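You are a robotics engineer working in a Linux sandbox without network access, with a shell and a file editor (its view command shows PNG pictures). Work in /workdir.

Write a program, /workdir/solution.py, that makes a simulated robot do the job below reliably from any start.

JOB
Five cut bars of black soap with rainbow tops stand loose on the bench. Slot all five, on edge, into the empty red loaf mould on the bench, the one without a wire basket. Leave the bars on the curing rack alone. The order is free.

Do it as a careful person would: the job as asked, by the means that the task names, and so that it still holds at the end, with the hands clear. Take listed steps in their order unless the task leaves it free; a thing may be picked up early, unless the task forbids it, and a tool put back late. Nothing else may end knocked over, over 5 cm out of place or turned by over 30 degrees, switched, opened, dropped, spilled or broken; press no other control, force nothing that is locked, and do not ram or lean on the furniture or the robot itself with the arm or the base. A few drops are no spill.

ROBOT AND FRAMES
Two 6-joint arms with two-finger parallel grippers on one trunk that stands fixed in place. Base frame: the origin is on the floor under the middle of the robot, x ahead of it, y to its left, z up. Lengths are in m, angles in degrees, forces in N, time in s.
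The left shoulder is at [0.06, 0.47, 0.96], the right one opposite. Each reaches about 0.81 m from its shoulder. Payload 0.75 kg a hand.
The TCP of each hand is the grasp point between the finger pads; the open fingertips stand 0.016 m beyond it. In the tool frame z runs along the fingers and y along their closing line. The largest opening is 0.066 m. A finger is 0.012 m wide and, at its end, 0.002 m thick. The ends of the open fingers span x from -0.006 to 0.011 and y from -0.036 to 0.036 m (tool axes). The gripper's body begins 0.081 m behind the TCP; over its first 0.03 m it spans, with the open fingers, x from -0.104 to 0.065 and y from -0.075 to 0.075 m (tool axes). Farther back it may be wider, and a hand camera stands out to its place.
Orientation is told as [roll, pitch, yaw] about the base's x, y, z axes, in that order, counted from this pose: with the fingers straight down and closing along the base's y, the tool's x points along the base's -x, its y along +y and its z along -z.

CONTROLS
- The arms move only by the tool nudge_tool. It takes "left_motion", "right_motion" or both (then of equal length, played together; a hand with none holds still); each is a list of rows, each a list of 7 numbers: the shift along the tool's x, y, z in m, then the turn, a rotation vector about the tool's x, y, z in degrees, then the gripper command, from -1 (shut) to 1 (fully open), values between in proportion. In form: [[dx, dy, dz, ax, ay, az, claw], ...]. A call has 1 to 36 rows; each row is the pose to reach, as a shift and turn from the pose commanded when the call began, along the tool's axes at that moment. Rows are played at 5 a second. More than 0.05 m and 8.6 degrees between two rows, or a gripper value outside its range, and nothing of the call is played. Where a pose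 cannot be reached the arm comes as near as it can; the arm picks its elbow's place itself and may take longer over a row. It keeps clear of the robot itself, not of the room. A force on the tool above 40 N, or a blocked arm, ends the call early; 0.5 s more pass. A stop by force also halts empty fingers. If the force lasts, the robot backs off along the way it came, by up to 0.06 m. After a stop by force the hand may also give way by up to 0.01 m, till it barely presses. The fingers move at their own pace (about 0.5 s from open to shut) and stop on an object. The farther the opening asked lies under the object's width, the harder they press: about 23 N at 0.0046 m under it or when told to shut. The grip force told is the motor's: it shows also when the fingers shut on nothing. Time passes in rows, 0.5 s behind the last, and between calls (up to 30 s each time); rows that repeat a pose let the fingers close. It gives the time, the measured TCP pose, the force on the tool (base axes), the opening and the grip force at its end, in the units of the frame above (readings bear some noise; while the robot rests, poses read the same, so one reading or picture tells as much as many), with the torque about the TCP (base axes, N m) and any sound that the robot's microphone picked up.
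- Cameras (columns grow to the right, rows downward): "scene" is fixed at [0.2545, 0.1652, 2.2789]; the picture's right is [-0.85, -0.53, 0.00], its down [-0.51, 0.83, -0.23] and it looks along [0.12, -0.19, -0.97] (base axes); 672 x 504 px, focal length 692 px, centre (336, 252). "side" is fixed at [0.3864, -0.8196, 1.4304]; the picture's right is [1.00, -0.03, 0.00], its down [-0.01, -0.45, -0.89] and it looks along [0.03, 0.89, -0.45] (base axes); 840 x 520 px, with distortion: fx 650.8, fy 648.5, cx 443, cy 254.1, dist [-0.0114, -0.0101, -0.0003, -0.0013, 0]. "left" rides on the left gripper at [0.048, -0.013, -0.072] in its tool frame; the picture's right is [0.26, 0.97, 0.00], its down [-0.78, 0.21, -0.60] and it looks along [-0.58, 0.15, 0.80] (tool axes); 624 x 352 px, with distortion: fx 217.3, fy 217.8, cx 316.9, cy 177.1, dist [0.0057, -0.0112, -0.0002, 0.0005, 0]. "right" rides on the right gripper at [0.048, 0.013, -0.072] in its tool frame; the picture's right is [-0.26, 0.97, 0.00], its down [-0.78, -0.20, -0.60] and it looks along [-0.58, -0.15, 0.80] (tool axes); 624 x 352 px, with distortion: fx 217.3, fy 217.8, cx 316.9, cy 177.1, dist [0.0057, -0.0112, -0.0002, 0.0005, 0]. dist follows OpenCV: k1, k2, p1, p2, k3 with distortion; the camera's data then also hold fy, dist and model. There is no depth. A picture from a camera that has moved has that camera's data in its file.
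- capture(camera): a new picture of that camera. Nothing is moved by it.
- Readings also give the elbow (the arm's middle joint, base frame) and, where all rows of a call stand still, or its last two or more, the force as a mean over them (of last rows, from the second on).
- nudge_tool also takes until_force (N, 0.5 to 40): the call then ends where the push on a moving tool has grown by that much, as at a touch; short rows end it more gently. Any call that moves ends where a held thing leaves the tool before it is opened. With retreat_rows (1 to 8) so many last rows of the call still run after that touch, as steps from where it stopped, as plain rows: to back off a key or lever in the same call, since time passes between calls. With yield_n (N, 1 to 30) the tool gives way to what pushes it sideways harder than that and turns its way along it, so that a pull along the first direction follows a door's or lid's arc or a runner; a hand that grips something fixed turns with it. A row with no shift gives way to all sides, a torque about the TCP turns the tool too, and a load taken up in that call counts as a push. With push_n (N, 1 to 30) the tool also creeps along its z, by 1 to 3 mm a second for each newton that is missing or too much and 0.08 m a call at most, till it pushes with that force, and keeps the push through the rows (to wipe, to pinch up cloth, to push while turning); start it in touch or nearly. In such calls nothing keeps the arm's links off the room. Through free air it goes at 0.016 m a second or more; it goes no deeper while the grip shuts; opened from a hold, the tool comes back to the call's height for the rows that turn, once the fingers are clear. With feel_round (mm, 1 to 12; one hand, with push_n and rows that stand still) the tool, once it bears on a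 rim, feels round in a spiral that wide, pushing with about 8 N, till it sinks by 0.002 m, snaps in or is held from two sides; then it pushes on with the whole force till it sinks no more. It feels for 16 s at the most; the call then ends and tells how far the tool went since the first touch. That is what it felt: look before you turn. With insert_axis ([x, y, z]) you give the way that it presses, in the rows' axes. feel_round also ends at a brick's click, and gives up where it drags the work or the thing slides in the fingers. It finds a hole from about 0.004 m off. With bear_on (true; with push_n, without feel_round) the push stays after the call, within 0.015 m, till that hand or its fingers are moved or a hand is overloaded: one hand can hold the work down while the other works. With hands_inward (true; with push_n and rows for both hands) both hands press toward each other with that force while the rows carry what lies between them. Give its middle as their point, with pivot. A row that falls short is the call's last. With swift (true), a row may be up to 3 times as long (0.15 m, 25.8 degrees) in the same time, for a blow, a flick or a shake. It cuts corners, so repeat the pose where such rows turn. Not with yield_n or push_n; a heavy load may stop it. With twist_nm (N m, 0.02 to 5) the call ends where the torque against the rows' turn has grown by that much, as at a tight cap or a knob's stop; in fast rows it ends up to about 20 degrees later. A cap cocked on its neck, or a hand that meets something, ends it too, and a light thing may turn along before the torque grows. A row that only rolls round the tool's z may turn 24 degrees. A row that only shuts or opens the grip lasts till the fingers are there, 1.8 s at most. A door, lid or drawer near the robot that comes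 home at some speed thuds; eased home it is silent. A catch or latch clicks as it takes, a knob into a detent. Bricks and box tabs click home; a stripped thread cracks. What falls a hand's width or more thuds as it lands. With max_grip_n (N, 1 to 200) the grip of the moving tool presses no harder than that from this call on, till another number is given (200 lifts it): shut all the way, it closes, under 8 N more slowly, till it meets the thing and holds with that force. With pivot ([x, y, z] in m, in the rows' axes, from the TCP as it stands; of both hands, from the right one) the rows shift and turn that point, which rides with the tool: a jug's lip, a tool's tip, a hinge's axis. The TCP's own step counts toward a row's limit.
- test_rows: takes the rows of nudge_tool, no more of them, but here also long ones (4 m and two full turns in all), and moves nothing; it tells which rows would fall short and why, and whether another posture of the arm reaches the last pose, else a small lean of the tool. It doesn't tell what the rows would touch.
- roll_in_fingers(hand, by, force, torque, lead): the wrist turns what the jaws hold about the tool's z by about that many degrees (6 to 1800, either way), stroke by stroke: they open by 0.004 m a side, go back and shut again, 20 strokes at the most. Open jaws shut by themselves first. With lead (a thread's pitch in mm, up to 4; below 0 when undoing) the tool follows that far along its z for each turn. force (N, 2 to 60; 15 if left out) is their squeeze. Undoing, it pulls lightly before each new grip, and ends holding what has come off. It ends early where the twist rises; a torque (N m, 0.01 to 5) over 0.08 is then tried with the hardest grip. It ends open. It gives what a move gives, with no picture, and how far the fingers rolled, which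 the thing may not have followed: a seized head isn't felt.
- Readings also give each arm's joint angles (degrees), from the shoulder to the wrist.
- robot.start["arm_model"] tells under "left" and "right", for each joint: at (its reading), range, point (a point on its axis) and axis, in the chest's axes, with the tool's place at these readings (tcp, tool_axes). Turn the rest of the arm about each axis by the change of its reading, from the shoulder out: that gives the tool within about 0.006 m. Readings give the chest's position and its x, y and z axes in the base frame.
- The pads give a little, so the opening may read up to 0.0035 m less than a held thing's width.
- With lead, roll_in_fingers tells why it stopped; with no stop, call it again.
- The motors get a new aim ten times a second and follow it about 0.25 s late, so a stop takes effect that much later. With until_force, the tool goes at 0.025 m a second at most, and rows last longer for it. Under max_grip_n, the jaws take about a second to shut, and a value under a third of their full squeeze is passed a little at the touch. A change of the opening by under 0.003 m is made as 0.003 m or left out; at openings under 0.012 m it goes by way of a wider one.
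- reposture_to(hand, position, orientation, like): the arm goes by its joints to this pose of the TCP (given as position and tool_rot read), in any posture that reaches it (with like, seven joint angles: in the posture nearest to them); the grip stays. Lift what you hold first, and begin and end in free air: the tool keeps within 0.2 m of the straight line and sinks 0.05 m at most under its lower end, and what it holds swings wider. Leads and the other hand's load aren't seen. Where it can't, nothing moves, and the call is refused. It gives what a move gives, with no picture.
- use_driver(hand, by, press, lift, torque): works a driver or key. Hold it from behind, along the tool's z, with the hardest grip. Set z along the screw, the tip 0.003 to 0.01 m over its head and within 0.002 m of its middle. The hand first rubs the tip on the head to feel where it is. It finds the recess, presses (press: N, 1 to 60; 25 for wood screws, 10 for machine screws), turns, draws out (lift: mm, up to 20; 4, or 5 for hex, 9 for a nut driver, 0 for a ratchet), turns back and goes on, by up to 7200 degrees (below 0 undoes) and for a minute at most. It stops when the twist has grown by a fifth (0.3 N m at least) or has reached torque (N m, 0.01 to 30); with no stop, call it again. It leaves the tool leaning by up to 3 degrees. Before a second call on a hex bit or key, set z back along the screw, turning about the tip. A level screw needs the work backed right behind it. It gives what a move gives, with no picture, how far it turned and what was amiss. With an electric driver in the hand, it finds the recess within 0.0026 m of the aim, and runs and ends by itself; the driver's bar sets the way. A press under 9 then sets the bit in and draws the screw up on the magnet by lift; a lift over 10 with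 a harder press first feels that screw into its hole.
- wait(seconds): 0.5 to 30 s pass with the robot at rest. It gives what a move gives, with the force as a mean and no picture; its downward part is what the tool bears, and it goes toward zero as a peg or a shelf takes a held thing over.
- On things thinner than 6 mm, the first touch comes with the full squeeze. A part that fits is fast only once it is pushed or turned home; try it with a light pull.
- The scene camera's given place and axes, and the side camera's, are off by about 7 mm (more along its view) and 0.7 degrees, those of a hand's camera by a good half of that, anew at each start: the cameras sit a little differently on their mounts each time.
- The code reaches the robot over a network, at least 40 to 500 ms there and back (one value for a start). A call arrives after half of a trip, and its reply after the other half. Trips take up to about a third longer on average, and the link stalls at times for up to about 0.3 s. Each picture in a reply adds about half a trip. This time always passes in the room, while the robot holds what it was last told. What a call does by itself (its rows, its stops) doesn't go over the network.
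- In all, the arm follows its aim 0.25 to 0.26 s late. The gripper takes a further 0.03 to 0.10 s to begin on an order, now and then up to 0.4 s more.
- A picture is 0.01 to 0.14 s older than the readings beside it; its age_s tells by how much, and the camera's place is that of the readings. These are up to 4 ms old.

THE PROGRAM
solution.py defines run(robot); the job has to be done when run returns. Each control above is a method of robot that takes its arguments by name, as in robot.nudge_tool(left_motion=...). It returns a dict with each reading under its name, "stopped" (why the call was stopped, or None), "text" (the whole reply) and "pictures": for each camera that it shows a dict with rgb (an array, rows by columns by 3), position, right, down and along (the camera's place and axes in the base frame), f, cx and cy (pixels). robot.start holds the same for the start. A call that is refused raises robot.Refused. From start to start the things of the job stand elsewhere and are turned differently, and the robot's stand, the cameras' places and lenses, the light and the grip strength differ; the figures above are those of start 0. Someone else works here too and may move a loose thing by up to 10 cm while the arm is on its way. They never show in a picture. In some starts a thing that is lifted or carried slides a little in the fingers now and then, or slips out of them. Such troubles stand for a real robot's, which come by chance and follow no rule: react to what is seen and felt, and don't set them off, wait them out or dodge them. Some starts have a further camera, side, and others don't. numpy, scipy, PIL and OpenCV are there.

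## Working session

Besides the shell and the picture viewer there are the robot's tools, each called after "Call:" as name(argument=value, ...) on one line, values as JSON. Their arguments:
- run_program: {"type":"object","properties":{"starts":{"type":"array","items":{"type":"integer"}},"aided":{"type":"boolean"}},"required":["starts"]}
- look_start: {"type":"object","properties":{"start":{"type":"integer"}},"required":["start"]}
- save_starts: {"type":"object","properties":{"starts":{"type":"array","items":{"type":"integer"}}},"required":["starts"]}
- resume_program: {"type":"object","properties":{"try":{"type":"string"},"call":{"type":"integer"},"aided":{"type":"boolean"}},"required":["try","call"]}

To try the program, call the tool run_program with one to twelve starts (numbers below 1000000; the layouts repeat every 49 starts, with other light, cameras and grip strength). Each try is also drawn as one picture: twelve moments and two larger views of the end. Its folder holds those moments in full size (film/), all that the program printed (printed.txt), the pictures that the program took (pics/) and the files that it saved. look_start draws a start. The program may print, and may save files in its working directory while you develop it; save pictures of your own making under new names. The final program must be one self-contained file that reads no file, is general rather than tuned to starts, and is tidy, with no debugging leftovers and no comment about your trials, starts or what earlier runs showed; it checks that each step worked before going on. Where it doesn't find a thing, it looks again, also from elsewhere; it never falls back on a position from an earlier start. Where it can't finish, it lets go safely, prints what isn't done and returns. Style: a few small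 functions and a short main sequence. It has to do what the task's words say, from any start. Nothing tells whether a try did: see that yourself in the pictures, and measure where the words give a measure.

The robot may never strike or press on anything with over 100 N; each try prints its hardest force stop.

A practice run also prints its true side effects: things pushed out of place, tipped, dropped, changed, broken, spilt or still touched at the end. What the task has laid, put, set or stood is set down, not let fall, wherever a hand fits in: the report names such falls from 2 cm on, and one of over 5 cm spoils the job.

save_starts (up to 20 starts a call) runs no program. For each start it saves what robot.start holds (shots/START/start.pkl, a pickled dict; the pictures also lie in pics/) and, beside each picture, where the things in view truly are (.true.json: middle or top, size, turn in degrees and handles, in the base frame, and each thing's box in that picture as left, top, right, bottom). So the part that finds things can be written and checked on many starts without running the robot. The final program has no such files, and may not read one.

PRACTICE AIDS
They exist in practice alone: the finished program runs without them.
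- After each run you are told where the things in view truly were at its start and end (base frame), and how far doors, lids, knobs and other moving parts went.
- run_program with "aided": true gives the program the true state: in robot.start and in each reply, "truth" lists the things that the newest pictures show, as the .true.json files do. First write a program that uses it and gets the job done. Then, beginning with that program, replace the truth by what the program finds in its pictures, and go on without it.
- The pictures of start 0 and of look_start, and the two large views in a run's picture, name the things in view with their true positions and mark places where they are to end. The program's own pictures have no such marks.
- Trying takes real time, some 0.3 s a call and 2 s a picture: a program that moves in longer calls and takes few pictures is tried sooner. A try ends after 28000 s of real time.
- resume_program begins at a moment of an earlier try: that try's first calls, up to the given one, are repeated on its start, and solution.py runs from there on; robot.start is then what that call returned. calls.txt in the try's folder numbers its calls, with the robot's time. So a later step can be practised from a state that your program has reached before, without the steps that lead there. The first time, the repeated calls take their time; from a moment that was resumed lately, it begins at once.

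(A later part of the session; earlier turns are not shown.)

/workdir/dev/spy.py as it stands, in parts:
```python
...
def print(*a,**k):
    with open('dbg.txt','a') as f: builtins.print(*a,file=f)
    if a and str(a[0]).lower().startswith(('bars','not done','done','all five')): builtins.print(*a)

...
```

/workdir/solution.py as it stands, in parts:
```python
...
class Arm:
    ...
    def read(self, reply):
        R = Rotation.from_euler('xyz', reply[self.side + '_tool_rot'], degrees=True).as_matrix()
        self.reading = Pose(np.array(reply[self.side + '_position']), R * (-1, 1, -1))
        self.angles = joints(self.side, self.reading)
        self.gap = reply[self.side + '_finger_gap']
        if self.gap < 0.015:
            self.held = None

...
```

Call:
run_program(starts=[2010,2014,2018,2022,2026,2030,2034,2038,2042,2046,2050,2054], aided=false)

```text
start 2010: the program ran to its end; ended at 535 s after 261 calls; force stops 0; side effects: none; picture: runs/060_start2010/film.png
truly, at the start (base frame, m): bar of rainbow soap middle [0.371, 0.224, 0.936], turned 75.0 degrees; spare mould top [0.435, -0.05, 0.906], turned 0.0 degrees; bar of rainbow soap middle [0.333, -0.36, 0.936], turned 120.0 degrees; bar of rainbow soap middle [0.481, 0.127, 0.936], turned -99.0 degrees; bar of rainbow soap middle [0.39, -0.166, 0.936], turned 61.0 degrees; bar of rainbow soap middle [0.535, -0.258, 0.936], turned 59.0 degrees; empty loaf mould middle [0.435, -0.05, 0.947], turned 0.0 degrees; pink spatula spoon middle [0.612, 0.208, 0.904], turned -47.0 degrees
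truly, at the end (base frame, m): bar of rainbow soap middle [0.388, -0.051, 0.942], turned 90.0 degrees; spare mould top [0.435, -0.051, 0.906], turned 0.0 degrees; bar of rainbow soap middle [0.501, -0.052, 0.942], turned -90.0 degrees; bar of rainbow soap middle [0.425, -0.051, 0.942], turned -90.0 degrees; bar of rainbow soap middle [0.464, -0.051, 0.942], turned 90.0 degrees; bar of rainbow soap middle [0.341, -0.051, 0.942], turned 90.0 degrees; batch card middle [0.355, 0.945, 0.9], turned 0.0 degrees; rubber stamp middle [0.49, 0.945, 0.939], turned -90.0 degrees
truly, parts that move: key of the stick blender slides from 0 (shut) to 3 (open) mm: -0 at the start, -0 to -0 on the way, -0 at the end; dial turns from 0 (shut) to 355 (open) degrees: 0 at the start, 0 to 0 on the way, 0 at the end; top left drawer unit drawer slides from 0 (shut) to 475 (open) mm: 0 at the start, 0 to 0 on the way, 0 at the end; top right drawer unit drawer slides from 0 (shut) to 475 (open) mm: 0 at the start, 0 to 0 on the way, 0 at the end; kitchen scale tare button slides from 0 (shut) to 2 (open) mm: -0 at the start, -0 to -0 on the way, -0 at the end; hot plate stir dial turns from 0 (shut) to 180 (open) degrees: 0 at the start, 0 to 0 on the way, 0 at the end; microwave door turns from 0 (shut) to 100 (open) degrees: 0 at the start, 0 to 0 on the way, 0 at the end
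Setback: the bar has slipped out
All five bars are on edge in the mould.

start 2014: the program ran to its end; ended at 442 s after 199 calls; force stops 0; side effects: none; picture: runs/060_start2014/film.png
truly, at the start (base frame, m): bar of rainbow soap middle [0.329, 0.245, 0.936], turned -107.0 degrees; spare mould top [0.453, 0.034, 0.906], turned -172.0 degrees; bar of rainbow soap middle [0.369, -0.241, 0.936], turned 42.0 degrees; bar of rainbow soap middle [0.432, 0.263, 0.936], turned -90.0 degrees; bar of rainbow soap middle [0.325, -0.115, 0.936], turned -90.0 degrees; bar of rainbow soap middle [0.599, -0.166, 0.936], turned -127.0 degrees; empty loaf mould middle [0.453, 0.034, 0.947], turned -172.0 degrees; pink spatula spoon middle [0.612, 0.308, 0.904], turned -47.0 degrees; kitchen scale tare button middle [0.624, 0.42, 0.919], slid to -0.0 (shut 0.0, open 0.002)
truly, at the end (base frame, m): bar of rainbow soap middle [0.493, 0.039, 0.942], turned 98.0 degrees; bar of rainbow soap middle [0.408, 0.027, 0.942], turned 98.0 degrees; bar of rainbow soap middle [0.468, 0.036, 0.942], turned 98.0 degrees; bar of rainbow soap middle [0.358, 0.021, 0.942], turned -82.0 degrees; bar of rainbow soap middle [0.442, 0.032, 0.942], turned -82.0 degrees; lid middle [0.35, -0.955, 1.106], turned -110.0 degrees; washing-up liquid middle [0.35, -0.955, 1.006], turned -110.0 degrees; soap trimming middle [0.423, -0.774, 0.906], turned -18.0 degrees; soap trimming middle [0.418, -0.863, 0.905], turned 76.0 degrees; soap trimming middle [0.453, -0.731, 0.904], turned -65.0 degrees; soap trimming middle [0.451, -0.817, 0.904], turned 29.0 degrees
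truly, parts that move: kitchen scale tare button slides from 0 (shut) to 2 (open) mm: -0 at the start, -0 to -0 on the way, -0 at the end; top right drawer unit drawer slides from 0 (shut) to 475 (open) mm: 0 at the start, 0 to 0 on the way, 0 at the end; dial turns from 0 (shut) to 355 (open) degrees: 0 at the start, 0 to 0 on the way, 0 at the end; microwave door turns from 0 (shut) to 100 (open) degrees: 0 at the start, 0 to 0 on the way, 0 at the end
All five bars are on edge in the mould.

start 2018: the program ran to its end; ended at 429 s after 192 calls; force stops 0; side effects: none; picture: runs/060_start2018/film.png
truly, at the start (base frame, m): bar of rainbow soap middle [0.246, 0.128, 0.936], turned -91.0 degrees; spare mould top [0.442, -0.027, 0.906], turned -171.0 degrees; bar of rainbow soap middle [0.241, -0.288, 0.936], turned 112.0 degrees; bar of rainbow soap middle [0.364, 0.297, 0.936], turned -143.0 degrees; bar of rainbow soap middle [0.35, -0.149, 0.936], turned 171.0 degrees; bar of rainbow soap middle [0.356, -0.286, 0.936], turned -163.0 degrees; empty loaf mould middle [0.442, -0.027, 0.947], turned -171.0 degrees; pink spatula spoon middle [0.562, 0.258, 0.904], turned -47.0 degrees
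truly, at the end (base frame, m): bar of rainbow soap middle [0.471, -0.023, 0.942], turned -81.0 degrees; spare mould top [0.442, -0.027, 0.906], turned -171.0 degrees; bar of rainbow soap middle [0.497, -0.019, 0.942], turned -81.0 degrees; bar of rainbow soap middle [0.348, -0.043, 0.942], turned 100.0 degrees; bar of rainbow soap middle [0.433, -0.029, 0.942], turned 99.0 degrees; bar of rainbow soap middle [0.398, -0.035, 0.942], turned 100.0 degrees; batch card middle [0.305, 0.995, 0.9], turned 0.0 degrees; rubber stamp middle [0.44, 0.995, 0.939], turned -90.0 degrees; stick blender middle [0.57, 0.71, 1.07], turned -90.0 degrees
truly, parts that move: dial turns from 0 (shut) to 355 (open) degrees: 0 at the start, 0 to 0 on the way, 0 at the end; top left drawer unit drawer slides from 0 (shut) to 475 (open) mm: 0 at the start, 0 to 0 on the way, 0 at the end; kitchen scale tare button slides from 0 (shut) to 2 (open) mm: -0 at the start, -0 to -0 on the way, -0 at the end; microwave door turns from 0 (shut) to 100 (open) degrees: 0 at the start, 0 to 0 on the way, 0 at the end; hot plate stir dial turns from 0 (shut) to 180 (open) degrees: 0 at the start, 0 to 0 on the way, 0 at the end
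All five bars are on edge in the mould.

start 2022: the program ran to its end; ended at 342 s after 187 calls; force stops 0; side effects: none; picture: runs/060_start2022/film.png
truly, at the start (base frame, m): bar of rainbow soap middle [0.254, 0.235, 0.936], turned -13.0 degrees; spare mould top [0.347, -0.008, 0.906], turned -174.0 degrees; bar of rainbow soap middle [0.309, -0.352, 0.936], turned 6.0 degrees; bar of rainbow soap middle [0.341, 0.136, 0.936], turned 40.0 degrees; bar of rainbow soap middle [0.481, -0.272, 0.936], turned 88.0 degrees; bar of rainbow soap middle [0.392, -0.285, 0.936], turned 21.0 degrees; empty loaf mould middle [0.347, -0.008, 0.947], turned -174.0 degrees; pink spatula spoon middle [0.562, 0.208, 0.904], turned -47.0 degrees; kitchen scale tare button middle [0.574, 0.32, 0.919], slid to -0.0 (shut 0.0, open 0.002); cup of green batter middle [0.67, -0.375, 0.95], turned -80.0 degrees
truly, at the end (base frame, m): bar of rainbow soap middle [0.394, -0.002, 0.942], turned 97.0 degrees; bar of rainbow soap middle [0.349, -0.008, 0.942], turned -83.0 degrees; bar of rainbow soap middle [0.441, 0.004, 0.942], turned 97.0 degrees; bar of rainbow soap middle [0.252, -0.019, 0.942], turned 97.0 degrees; bar of rainbow soap middle [0.304, -0.013, 0.942], turned -83.0 degrees; batch card middle [0.305, 0.945, 0.9], turned 0.0 degrees; rubber stamp middle [0.44, 0.945, 0.939], turned -90.0 degrees; key of the stick blender middle [0.545, 0.66, 1.208], slid to -0.0 (shut 0.0, open 0.003); stick blender middle [0.57, 0.66, 1.07], turned -90.0 degrees
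truly, parts that move: kitchen scale tare button slides from 0 (shut) to 2 (open) mm: -0 at the start, -0 to -0 on the way, -0 at the end; key of the stick blender slides from 0 (shut) to 3 (open) mm: -0 at the start, -0 to -0 on the way, -0 at the end; dial turns from 0 (shut) to 355 (open) degrees: 0 at the start, 0 to 0 on the way, 0 at the end; top left drawer unit drawer slides from 0 (shut) to 475 (open) mm: 0 at the start, 0 to 0 on the way, 0 at the end; trigger of the thermometer slides from 0 (shut) to 5 (open) mm: -0 at the start, -0 to -0 on the way, -0 at the end; hot plate stir dial turns from 0 (shut) to 180 (open) degrees: 0 at the start, 0 to 0 on the way, 0 at the end
All five bars are on edge in the mould.

start 2026: the program ran to its end; ended at 451 s after 194 calls; force stops 0; side effects: none; picture: runs/060_start2026/film.png
truly, at the start (base frame, m): bar of rainbow soap middle [0.369, 0.288, 0.936], turned 86.0 degrees; spare mould top [0.454, -0.027, 0.906], turned -1.0 degrees; bar of rainbow soap middle [0.322, -0.186, 0.936], turned -161.0 degrees; bar of rainbow soap middle [0.404, 0.098, 0.936], turned -156.0 degrees; bar of rainbow soap middle [0.447, -0.284, 0.936], turned 56.0 degrees; bar of rainbow soap middle [0.602, -0.187, 0.936], turned -104.0 degrees; empty loaf mould middle [0.454, -0.027, 0.947], turned -1.0 degrees; pink spatula spoon middle [0.612, 0.258, 0.904], turned -47.0 degrees
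truly, at the end (base frame, m): bar of rainbow soap middle [0.358, -0.03, 0.942], turned 90.0 degrees; bar of rainbow soap middle [0.468, -0.03, 0.942], turned -89.0 degrees; bar of rainbow soap middle [0.41, -0.03, 0.942], turned 90.0 degrees; bar of rainbow soap middle [0.494, -0.03, 0.942], turned 91.0 degrees; bar of rainbow soap middle [0.442, -0.03, 0.942], turned -89.0 degrees; lid middle [0.35, -1.005, 1.106], turned -110.0 degrees; washing-up liquid middle [0.35, -1.005, 1.006], turned -110.0 degrees; soap trimming middle [0.423, -0.824, 0.906], turned -18.0 degrees; soap trimming middle [0.452, -0.781, 0.904], turned -65.0 degrees; soap trimming middle [0.418, -0.913, 0.905], turned 76.0 degrees; soap trimming middle [0.451, -0.867, 0.904], turned 29.0 degrees
truly, parts that move: dial turns from 0 (shut) to 355 (open) degrees: 0 at the start, 0 to 0 on the way, 0 at the end; top left drawer unit drawer slides from 0 (shut) to 475 (open) mm: 0 at the start, 0 to 0 on the way, 0 at the end; top right drawer unit drawer slides from 0 (shut) to 475 (open) mm: 0 at the start, 0 to 0 on the way, 0 at the end; kitchen scale tare button slides from 0 (shut) to 2 (open) mm: -0 at the start, -0 to -0 on the way, -0 at the end; microwave door turns from 0 (shut) to 100 (open) degrees: 0 at the start, 0 to 0 on the way, 0 at the end
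All five bars are on edge in the mould.

start 2030: the program ran to its end; ended at 522 s after 234 calls; force stops 1, the hardest at 41 N; side effects: none; picture: runs/060_start2030/film.png
truly, at the start (base frame, m): bar of rainbow soap middle [0.25, 0.245, 0.936], turned -68.0 degrees; spare mould top [0.385, -0.05, 0.906], turned 0.0 degrees; bar of rainbow soap middle [0.368, -0.303, 0.936], turned -172.0 degrees; bar of rainbow soap middle [0.411, 0.031, 0.936], turned -5.0 degrees; bar of rainbow soap middle [0.341, -0.204, 0.936], turned 76.0 degrees; bar of rainbow soap middle [0.533, -0.15, 0.936], turned -174.0 degrees; empty loaf mould middle [0.385, -0.05, 0.947], turned 0.0 degrees; pink spatula spoon middle [0.562, 0.208, 0.904], turned -47.0 degrees; cup of green batter middle [0.67, -0.375, 0.95], turned -80.0 degrees
truly, at the end (base frame, m): bar of rainbow soap middle [0.291, -0.056, 0.942], turned 88.0 degrees; bar of rainbow soap middle [0.433, -0.06, 0.942], turned -92.0 degrees; bar of rainbow soap middle [0.343, -0.057, 0.942], turned -92.0 degrees; bar of rainbow soap middle [0.481, -0.062, 0.942], turned 88.0 degrees; bar of rainbow soap middle [0.389, -0.058, 0.942], turned -92.0 degrees; soap trimming middle [0.373, -0.874, 0.906], turned -18.0 degrees; soap trimming middle [0.403, -0.831, 0.904], turned -65.0 degrees; lid middle [0.3, -1.055, 1.106], turned -110.0 degrees; soap trimming middle [0.401, -0.917, 0.904], turned 29.0 degrees; washing-up liquid middle [0.3, -1.055, 1.006], turned -110.0 degrees; soap trimming middle [0.368, -0.963, 0.905], turned 76.0 degrees; sponge middle [0.555, -0.79, 0.916]
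truly, parts that move: kitchen scale tare button slides from 0 (shut) to 2 (open) mm: -0 at the start, -0 to -0 on the way, -0 at the end; dial turns from 0 (shut) to 355 (open) degrees: 0 at the start, 0 to 0 on the way, 0 at the end; microwave door turns from 0 (shut) to 100 (open) degrees: 0 at the start, 0 to 0 on the way, 0 at the end; top left drawer unit drawer slides from 0 (shut) to 475 (open) mm: 0 at the start, 0 to 0 on the way, 0 at the end
Setback: the bar has caught on the rim
Setback: the slot is out of reach with this grip
Setback: the slot is out of reach with this grip
All five bars are on edge in the mould.

start 2034: the program ran to its end; ended at 461 s after 200 calls; force stops 0; side effects: none; picture: runs/060_start2034/film.png
truly, at the start (base frame, m): bar of rainbow soap middle [0.368, 0.162, 0.936], turned 34.0 degrees; spare mould top [0.464, -0.034, 0.906], turned -176.0 degrees; bar of rainbow soap middle [0.378, -0.349, 0.936], turned 179.0 degrees; bar of rainbow soap middle [0.5, 0.088, 0.936], turned -175.0 degrees; bar of rainbow soap middle [0.504, -0.3, 0.936], turned -8.0 degrees; bar of rainbow soap middle [0.582, -0.198, 0.936], turned -116.0 degrees; empty loaf mould middle [0.464, -0.034, 0.947], turned -176.0 degrees; pink spatula spoon middle [0.612, 0.208, 0.904], turned -47.0 degrees
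truly, at the end (base frame, m): bar of rainbow soap middle [0.415, -0.039, 0.942], turned 95.0 degrees; bar of rainbow soap middle [0.508, -0.032, 0.942], turned -86.0 degrees; bar of rainbow soap middle [0.369, -0.043, 0.942], turned 94.0 degrees; bar of rainbow soap middle [0.482, -0.034, 0.942], turned 94.0 degrees; bar of rainbow soap middle [0.456, -0.036, 0.942], turned -86.0 degrees; soap trimming middle [0.423, -0.874, 0.906], turned -18.0 degrees; lid middle [0.35, -1.055, 1.106], turned -110.0 degrees; soap trimming middle [0.452, -0.831, 0.904], turned -65.0 degrees; washing-up liquid middle [0.35, -1.055, 1.006], turned -110.0 degrees; soap trimming middle [0.451, -0.917, 0.904], turned 29.0 degrees; soap trimming middle [0.418, -0.963, 0.905], turned 76.0 degrees
truly, parts that move: dial turns from 0 (shut) to 355 (open) degrees: 0 at the start, 0 to 0 on the way, 0 at the end; top left drawer unit drawer slides from 0 (shut) to 475 (open) mm: 0 at the start, 0 to 0 on the way, 0 at the end; kitchen scale tare button slides from 0 (shut) to 2 (open) mm: -0 at the start, -0 to -0 on the way, -0 at the end; microwave door turns from 0 (shut) to 100 (open) degrees: 0 at the start, 0 to 0 on the way, 0 at the end
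All five bars are on edge in the mould.

start 2038: the program ran to its end; ended at 592 s after 253 calls; force stops 0; side effects: none; picture: runs/060_start2038/film.png
truly, at the start (base frame, m): bar of rainbow soap middle [0.321, 0.292, 0.936], turned 130.0 degrees; spare mould top [0.428, 0.052, 0.906], turned -166.0 degrees; bar of rainbow soap middle [0.269, -0.123, 0.936], turned 134.0 degrees; bar of rainbow soap middle [0.409, 0.203, 0.936], turned -64.0 degrees; bar of rainbow soap middle [0.384, -0.28, 0.936], turned -102.0 degrees; bar of rainbow soap middle [0.484, -0.182, 0.936], turned -66.0 degrees; empty loaf mould middle [0.428, 0.052, 0.947], turned -166.0 degrees; pink spatula spoon middle [0.562, 0.258, 0.904], turned -47.0 degrees; kitchen scale tare button middle [0.574, 0.37, 0.919], slid to -0.0 (shut 0.0, open 0.002)
truly, at the end (base frame, m): bar of rainbow soap middle [0.427, 0.055, 0.942], turned 105.0 degrees; bar of rainbow soap middle [0.519, 0.081, 0.942], turned 105.0 degrees; bar of rainbow soap middle [0.475, 0.068, 0.942], turned -75.0 degrees; bar of rainbow soap middle [0.333, 0.028, 0.942], turned -74.0 degrees; bar of rainbow soap middle [0.385, 0.043, 0.942], turned -74.0 degrees; lid middle [0.3, -1.005, 1.106], turned -110.0 degrees; soap trimming middle [0.373, -0.824, 0.906], turned -18.0 degrees; washing-up liquid middle [0.3, -1.005, 1.006], turned -110.0 degrees; soap trimming middle [0.402, -0.781, 0.904], turned -65.0 degrees; soap trimming middle [0.368, -0.913, 0.905], turned 76.0 degrees; soap trimming middle [0.401, -0.867, 0.904], turned 29.0 degrees; batch card middle [0.305, 0.995, 0.9], turned 0.0 degrees; stick blender middle [0.57, 0.71, 1.07], turned -90.0 degrees; sponge middle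 [0.555, -0.74, 0.916]
truly, parts that move: kitchen scale tare button slides from 0 (shut) to 2 (open) mm: -0 at the start, -0 to -0 on the way, -0 at the end; microwave door turns from 0 (shut) to 100 (open) degrees: 0 at the start, 0 to 0 on the way, 0 at the end; key of the stick blender slides from 0 (shut) to 3 (open) mm: -0 at the start, -0 to -0 on the way, -0 at the end; dial turns from 0 (shut) to 355 (open) degrees: 0 at the start, 0 to 0 on the way, 0 at the end
Setback: the bar has slipped out
All five bars are on edge in the mould.

start 2042: the program ran to its end; ended at 495 s after 213 calls; force stops 0; side effects: none; picture: runs/060_start2042/film.png
truly, at the start (base frame, m): bar of rainbow soap middle [0.344, 0.277, 0.936], turned -51.0 degrees; spare mould top [0.386, -0.044, 0.906], turned -179.0 degrees; bar of rainbow soap middle [0.258, -0.18, 0.936], turned -142.0 degrees; bar of rainbow soap middle [0.461, 0.112, 0.936], turned 115.0 degrees; bar of rainbow soap middle [0.354, -0.279, 0.936], turned -111.0 degrees; bar of rainbow soap middle [0.469, -0.186, 0.936], turned 147.0 degrees; empty loaf mould middle [0.386, -0.044, 0.947], turned -179.0 degrees; pink spatula spoon middle [0.562, 0.258, 0.904], turned -47.0 degrees; cup of green batter middle [0.67, -0.325, 0.95], turned -80.0 degrees
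truly, at the end (base frame, m): bar of rainbow soap middle [0.342, -0.047, 0.942], turned 90.0 degrees; spare mould top [0.387, -0.048, 0.906], turned 180.0 degrees; bar of rainbow soap middle [0.461, -0.048, 0.942], turned -90.0 degrees; bar of rainbow soap middle [0.293, -0.047, 0.942], turned 90.0 degrees; bar of rainbow soap middle [0.426, -0.047, 0.942], turned -90.0 degrees; bar of rainbow soap middle [0.383, -0.047, 0.942], turned -90.0 degrees; batch card middle [0.305, 0.995, 0.9], turned 0.0 degrees; key of the stick blender middle [0.545, 0.71, 1.208], slid to -0.0 (shut 0.0, open 0.003); stick blender middle [0.57, 0.71, 1.07], turned -90.0 degrees; rubber stamp middle [0.44, 0.995, 0.939], turned -90.0 degrees
truly, parts that move: key of the stick blender slides from 0 (shut) to 3 (open) mm: -0 at the start, -0 to -0 on the way, -0 at the end; dial turns from 0 (shut) to 355 (open) degrees: 0 at the start, 0 to 0 on the way, 0 at the end; kitchen scale tare button slides from 0 (shut) to 2 (open) mm: -0 at the start, -0 to -0 on the way, -0 at the end; microwave door turns from 0 (shut) to 100 (open) degrees: 0 at the start, 0 to 0 on the way, 0 at the end; trigger of the thermometer slides from 0 (shut) to 5 (open) mm: -0 at the start, -0 to -0 on the way, -0 at the end; hot plate stir dial turns from 0 (shut) to 180 (open) degrees: 0 at the start, 0 to 0 on the way, 0 at the end
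Setback: the mould has been moved
All five bars are on edge in the mould.

start 2046: the program ran to its end; ended at 438 s after 202 calls; force stops 0; side effects: none; picture: runs/060_start2046/film.png
truly, at the start (base frame, m): bar of rainbow soap middle [0.411, 0.236, 0.936], turned -143.0 degrees; spare mould top [0.35, 0.052, 0.906], turned -177.0 degrees; bar of rainbow soap middle [0.356, -0.176, 0.936], turned 46.0 degrees; bar of rainbow soap middle [0.353, 0.338, 0.936], turned -31.0 degrees; bar of rainbow soap middle [0.349, -0.093, 0.936], turned -178.0 degrees; bar of rainbow soap middle [0.523, -0.056, 0.936], turned -161.0 degrees; empty loaf mould middle [0.35, 0.052, 0.947], turned -177.0 degrees; pink spatula spoon middle [0.562, 0.358, 0.904], turned -47.0 degrees; wire basket middle [0.714, 0.102, 0.957], turned -79.0 degrees; rainbow soap loaf middle [0.715, 0.099, 0.952]; loaf mould middle [0.715, 0.1, 0.953], turned -79.0 degrees
truly, at the end (base frame, m): bar of rainbow soap middle [0.444, 0.06, 0.942], turned 95.0 degrees; bar of rainbow soap middle [0.257, 0.045, 0.942], turned -85.0 degrees; bar of rainbow soap middle [0.399, 0.057, 0.942], turned 95.0 degrees; bar of rainbow soap middle [0.351, 0.052, 0.942], turned -85.0 degrees; bar of rainbow soap middle [0.302, 0.048, 0.942], turned -85.0 degrees; lid middle [0.3, -0.905, 1.106], turned -110.0 degrees; washing-up liquid middle [0.3, -0.905, 1.006], turned -110.0 degrees; soap trimming middle [0.373, -0.724, 0.906], turned -18.0 degrees; soap trimming middle [0.368, -0.813, 0.905], turned 76.0 degrees; soap trimming middle [0.401, -0.767, 0.904], turned 29.0 degrees; soap trimming middle [0.402, -0.681, 0.904], turned -65.0 degrees
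truly, parts that move: kitchen scale tare button slides from 0 (shut) to 2 (open) mm: -0 at the start, -0 to -0 on the way, -0 at the end; microwave door turns from 0 (shut) to 100 (open) degrees: 0 at the start, 0 to 0 on the way, 0 at the end; top left drawer unit drawer slides from 0 (shut) to 475 (open) mm: 0 at the start, 0 to 0 on the way, 0 at the end; dial turns from 0 (shut) to 355 (open) degrees: 0 at the start, 0 to 0 on the way, 0 at the end
All five bars are on edge in the mould.

start 2050: the program ran to its end; ended at 440 s after 201 calls; force stops 0; side effects: none; picture: runs/060_start2050/film.png
truly, at the start (base frame, m): bar of rainbow soap middle [0.423, 0.043, 0.936], turned -158.0 degrees; spare mould top [0.435, -0.05, 0.906], turned 0.0 degrees; bar of rainbow soap middle [0.379, -0.144, 0.936], turned 20.0 degrees; bar of rainbow soap middle [0.408, 0.165, 0.936], turned 50.0 degrees; bar of rainbow soap middle [0.428, -0.319, 0.936], turned 106.0 degrees; bar of rainbow soap middle [0.549, -0.221, 0.936], turned -34.0 degrees; stick blender middle [0.62, 0.66, 1.07], turned -90.0 degrees; empty loaf mould middle [0.435, -0.05, 0.947], turned 0.0 degrees; kitchen scale tare button middle [0.624, 0.32, 0.919], slid to -0.0 (shut 0.0, open 0.002); mixing pitcher middle [0.704, 0.555, 0.978], turned -10.0 degrees; kitchen scale middle [0.71, 0.375, 0.909], turned -90.0 degrees; pink spatula spoon middle [0.612, 0.208, 0.904], turned -47.0 degrees
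truly, at the end (base frame, m): bar of rainbow soap middle [0.342, -0.05, 0.942], turned 90.0 degrees; spare mould top [0.436, -0.051, 0.906], turned 0.0 degrees; bar of rainbow soap middle [0.499, -0.05, 0.942], turned 90.0 degrees; bar of rainbow soap middle [0.389, -0.05, 0.942], turned 90.0 degrees; bar of rainbow soap middle [0.423, -0.05, 0.942], turned -90.0 degrees; bar of rainbow soap middle [0.462, -0.05, 0.942], turned 90.0 degrees; batch card middle [0.355, 0.945, 0.9], turned 0.0 degrees; rubber stamp middle [0.49, 0.945, 0.939], turned -90.0 degrees
truly, parts that move: kitchen scale tare button slides from 0 (shut) to 2 (open) mm: -0 at the start, -0 to -0 on the way, -0 at the end; dial turns from 0 (shut) to 355 (open) degrees: 0 at the start, 0 to 0 on the way, 0 at the end; top left drawer unit drawer slides from 0 (shut) to 475 (open) mm: 0 at the start, 0 to 0 on the way, 0 at the end; top right drawer unit drawer slides from 0 (shut) to 475 (open) mm: 0 at the start, 0 to 0 on the way, 0 at the end
All five bars are on edge in the mould.

start 2054: the program ran to its end; ended at 444 s after 197 calls; force stops 0; side effects: none; picture: runs/060_start2054/film.png
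truly, at the start (base frame, m): bar of rainbow soap middle [0.263, 0.252, 0.936], turned -158.0 degrees; spare mould top [0.417, -0.024, 0.906], turned -7.0 degrees; bar of rainbow soap middle [0.306, -0.173, 0.936], turned -105.0 degrees; bar of rainbow soap middle [0.428, 0.188, 0.936], turned 124.0 degrees; bar of rainbow soap middle [0.41, -0.127, 0.936], turned -175.0 degrees; bar of rainbow soap middle [0.492, -0.209, 0.936], turned -39.0 degrees; empty loaf mould middle [0.417, -0.024, 0.947], turned -7.0 degrees; pink spatula spoon middle [0.562, 0.208, 0.904], turned -47.0 degrees; kitchen scale tare button middle [0.574, 0.32, 0.919], slid to -0.0 (shut 0.0, open 0.002)
truly, at the end (base frame, m): bar of rainbow soap middle [0.323, -0.012, 0.942], turned 82.0 degrees; spare mould top [0.417, -0.025, 0.906], turned -8.0 degrees; bar of rainbow soap middle [0.479, -0.033, 0.942], turned -98.0 degrees; bar of rainbow soap middle [0.374, -0.019, 0.942], turned 82.0 degrees; bar of rainbow soap middle [0.44, -0.028, 0.942], turned -98.0 degrees; bar of rainbow soap middle [0.405, -0.023, 0.942], turned 82.0 degrees; batch card middle [0.305, 0.945, 0.9], turned 0.0 degrees; rubber stamp middle [0.44, 0.945, 0.939], turned -90.0 degrees; stick blender middle [0.57, 0.66, 1.07], turned -90.0 degrees
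truly, parts that move: kitchen scale tare button slides from 0 (shut) to 2 (open) mm: -0 at the start, -0 to -0 on the way, -0 at the end; dial turns from 0 (shut) to 355 (open) degrees: 0 at the start, 0 to 0 on the way, 0 at the end; microwave door turns from 0 (shut) to 100 (open) degrees: 0 at the start, 0 to 0 on the way, 0 at the end
All five bars are on edge in the mould.
```

```bash
cd /workdir && md5sum solution.py dev/final_060.py && wc -l solution.py && python -c "import ast;ast.parse(open('solution.py').read());print('parses')" && ls -d runs/060_* && ls runs/060_start2030 && for d in runs/060_*; do echo "== $d"; cat $d/printed.txt | tail -8; done
```

```text
7621bcef0b3055a4d4a27c4182acbd77  solution.py
7621bcef0b3055a4d4a27c4182acbd77  dev/final_060.py
1280 solution.py
parses
runs/060_start2010
runs/060_start2014
runs/060_start2018
runs/060_start2022
runs/060_start2026
runs/060_start2030
runs/060_start2034
runs/060_start2038
runs/060_start2042
runs/060_start2046
runs/060_start2050
runs/060_start2054
calls.txt
film
film.png
pics
printed.txt
solution.py
== runs/060_start2010
Setback: the bar has slipped out
All five bars are on edge in the mould.
== runs/060_start2014
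All five bars are on edge in the mould.
== runs/060_start2018
All five bars are on edge in the mould.
== runs/060_start2022
All five bars are on edge in the mould.
== runs/060_start2026
All five bars are on edge in the mould.
== runs/060_start2030
Setback: the bar has caught on the rim
Setback: the slot is out of reach with this grip
Setback: the slot is out of reach with this grip
All five bars are on edge in the mould.
== runs/060_start2034
All five bars are on edge in the mould.
== runs/060_start2038
Setback: the bar has slipped out
All five bars are on edge in the mould.
== runs/060_start2042
Setback: the mould has been moved
All five bars are on edge in the mould.
== runs/060_start2046
All five bars are on edge in the mould.
== runs/060_start2050
All five bars are on edge in the mould.
== runs/060_start2054
All five bars are on edge in the mould.
```

View /workdir/runs/060_start2030/film.png

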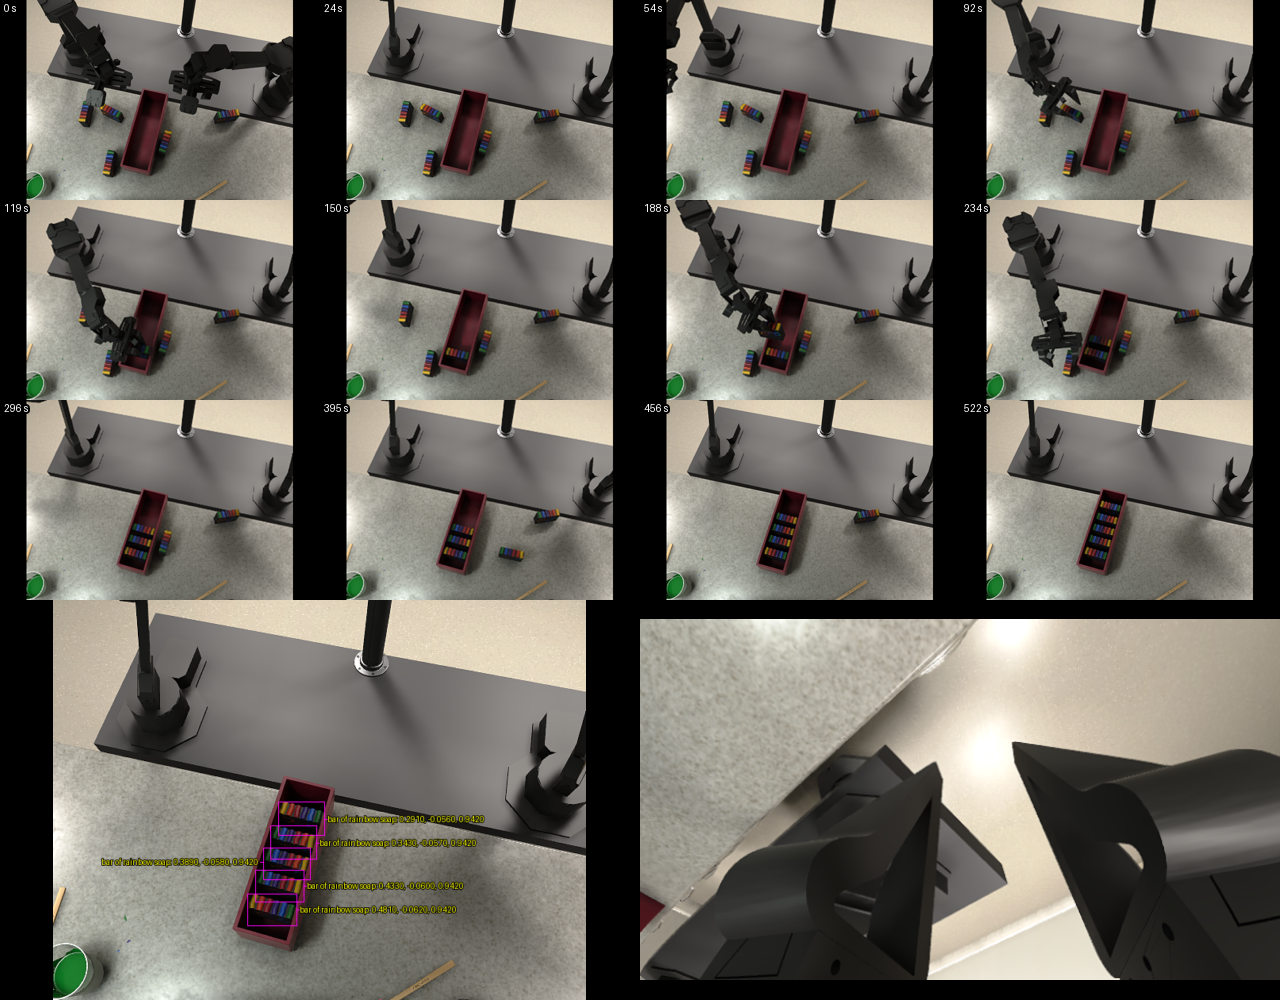

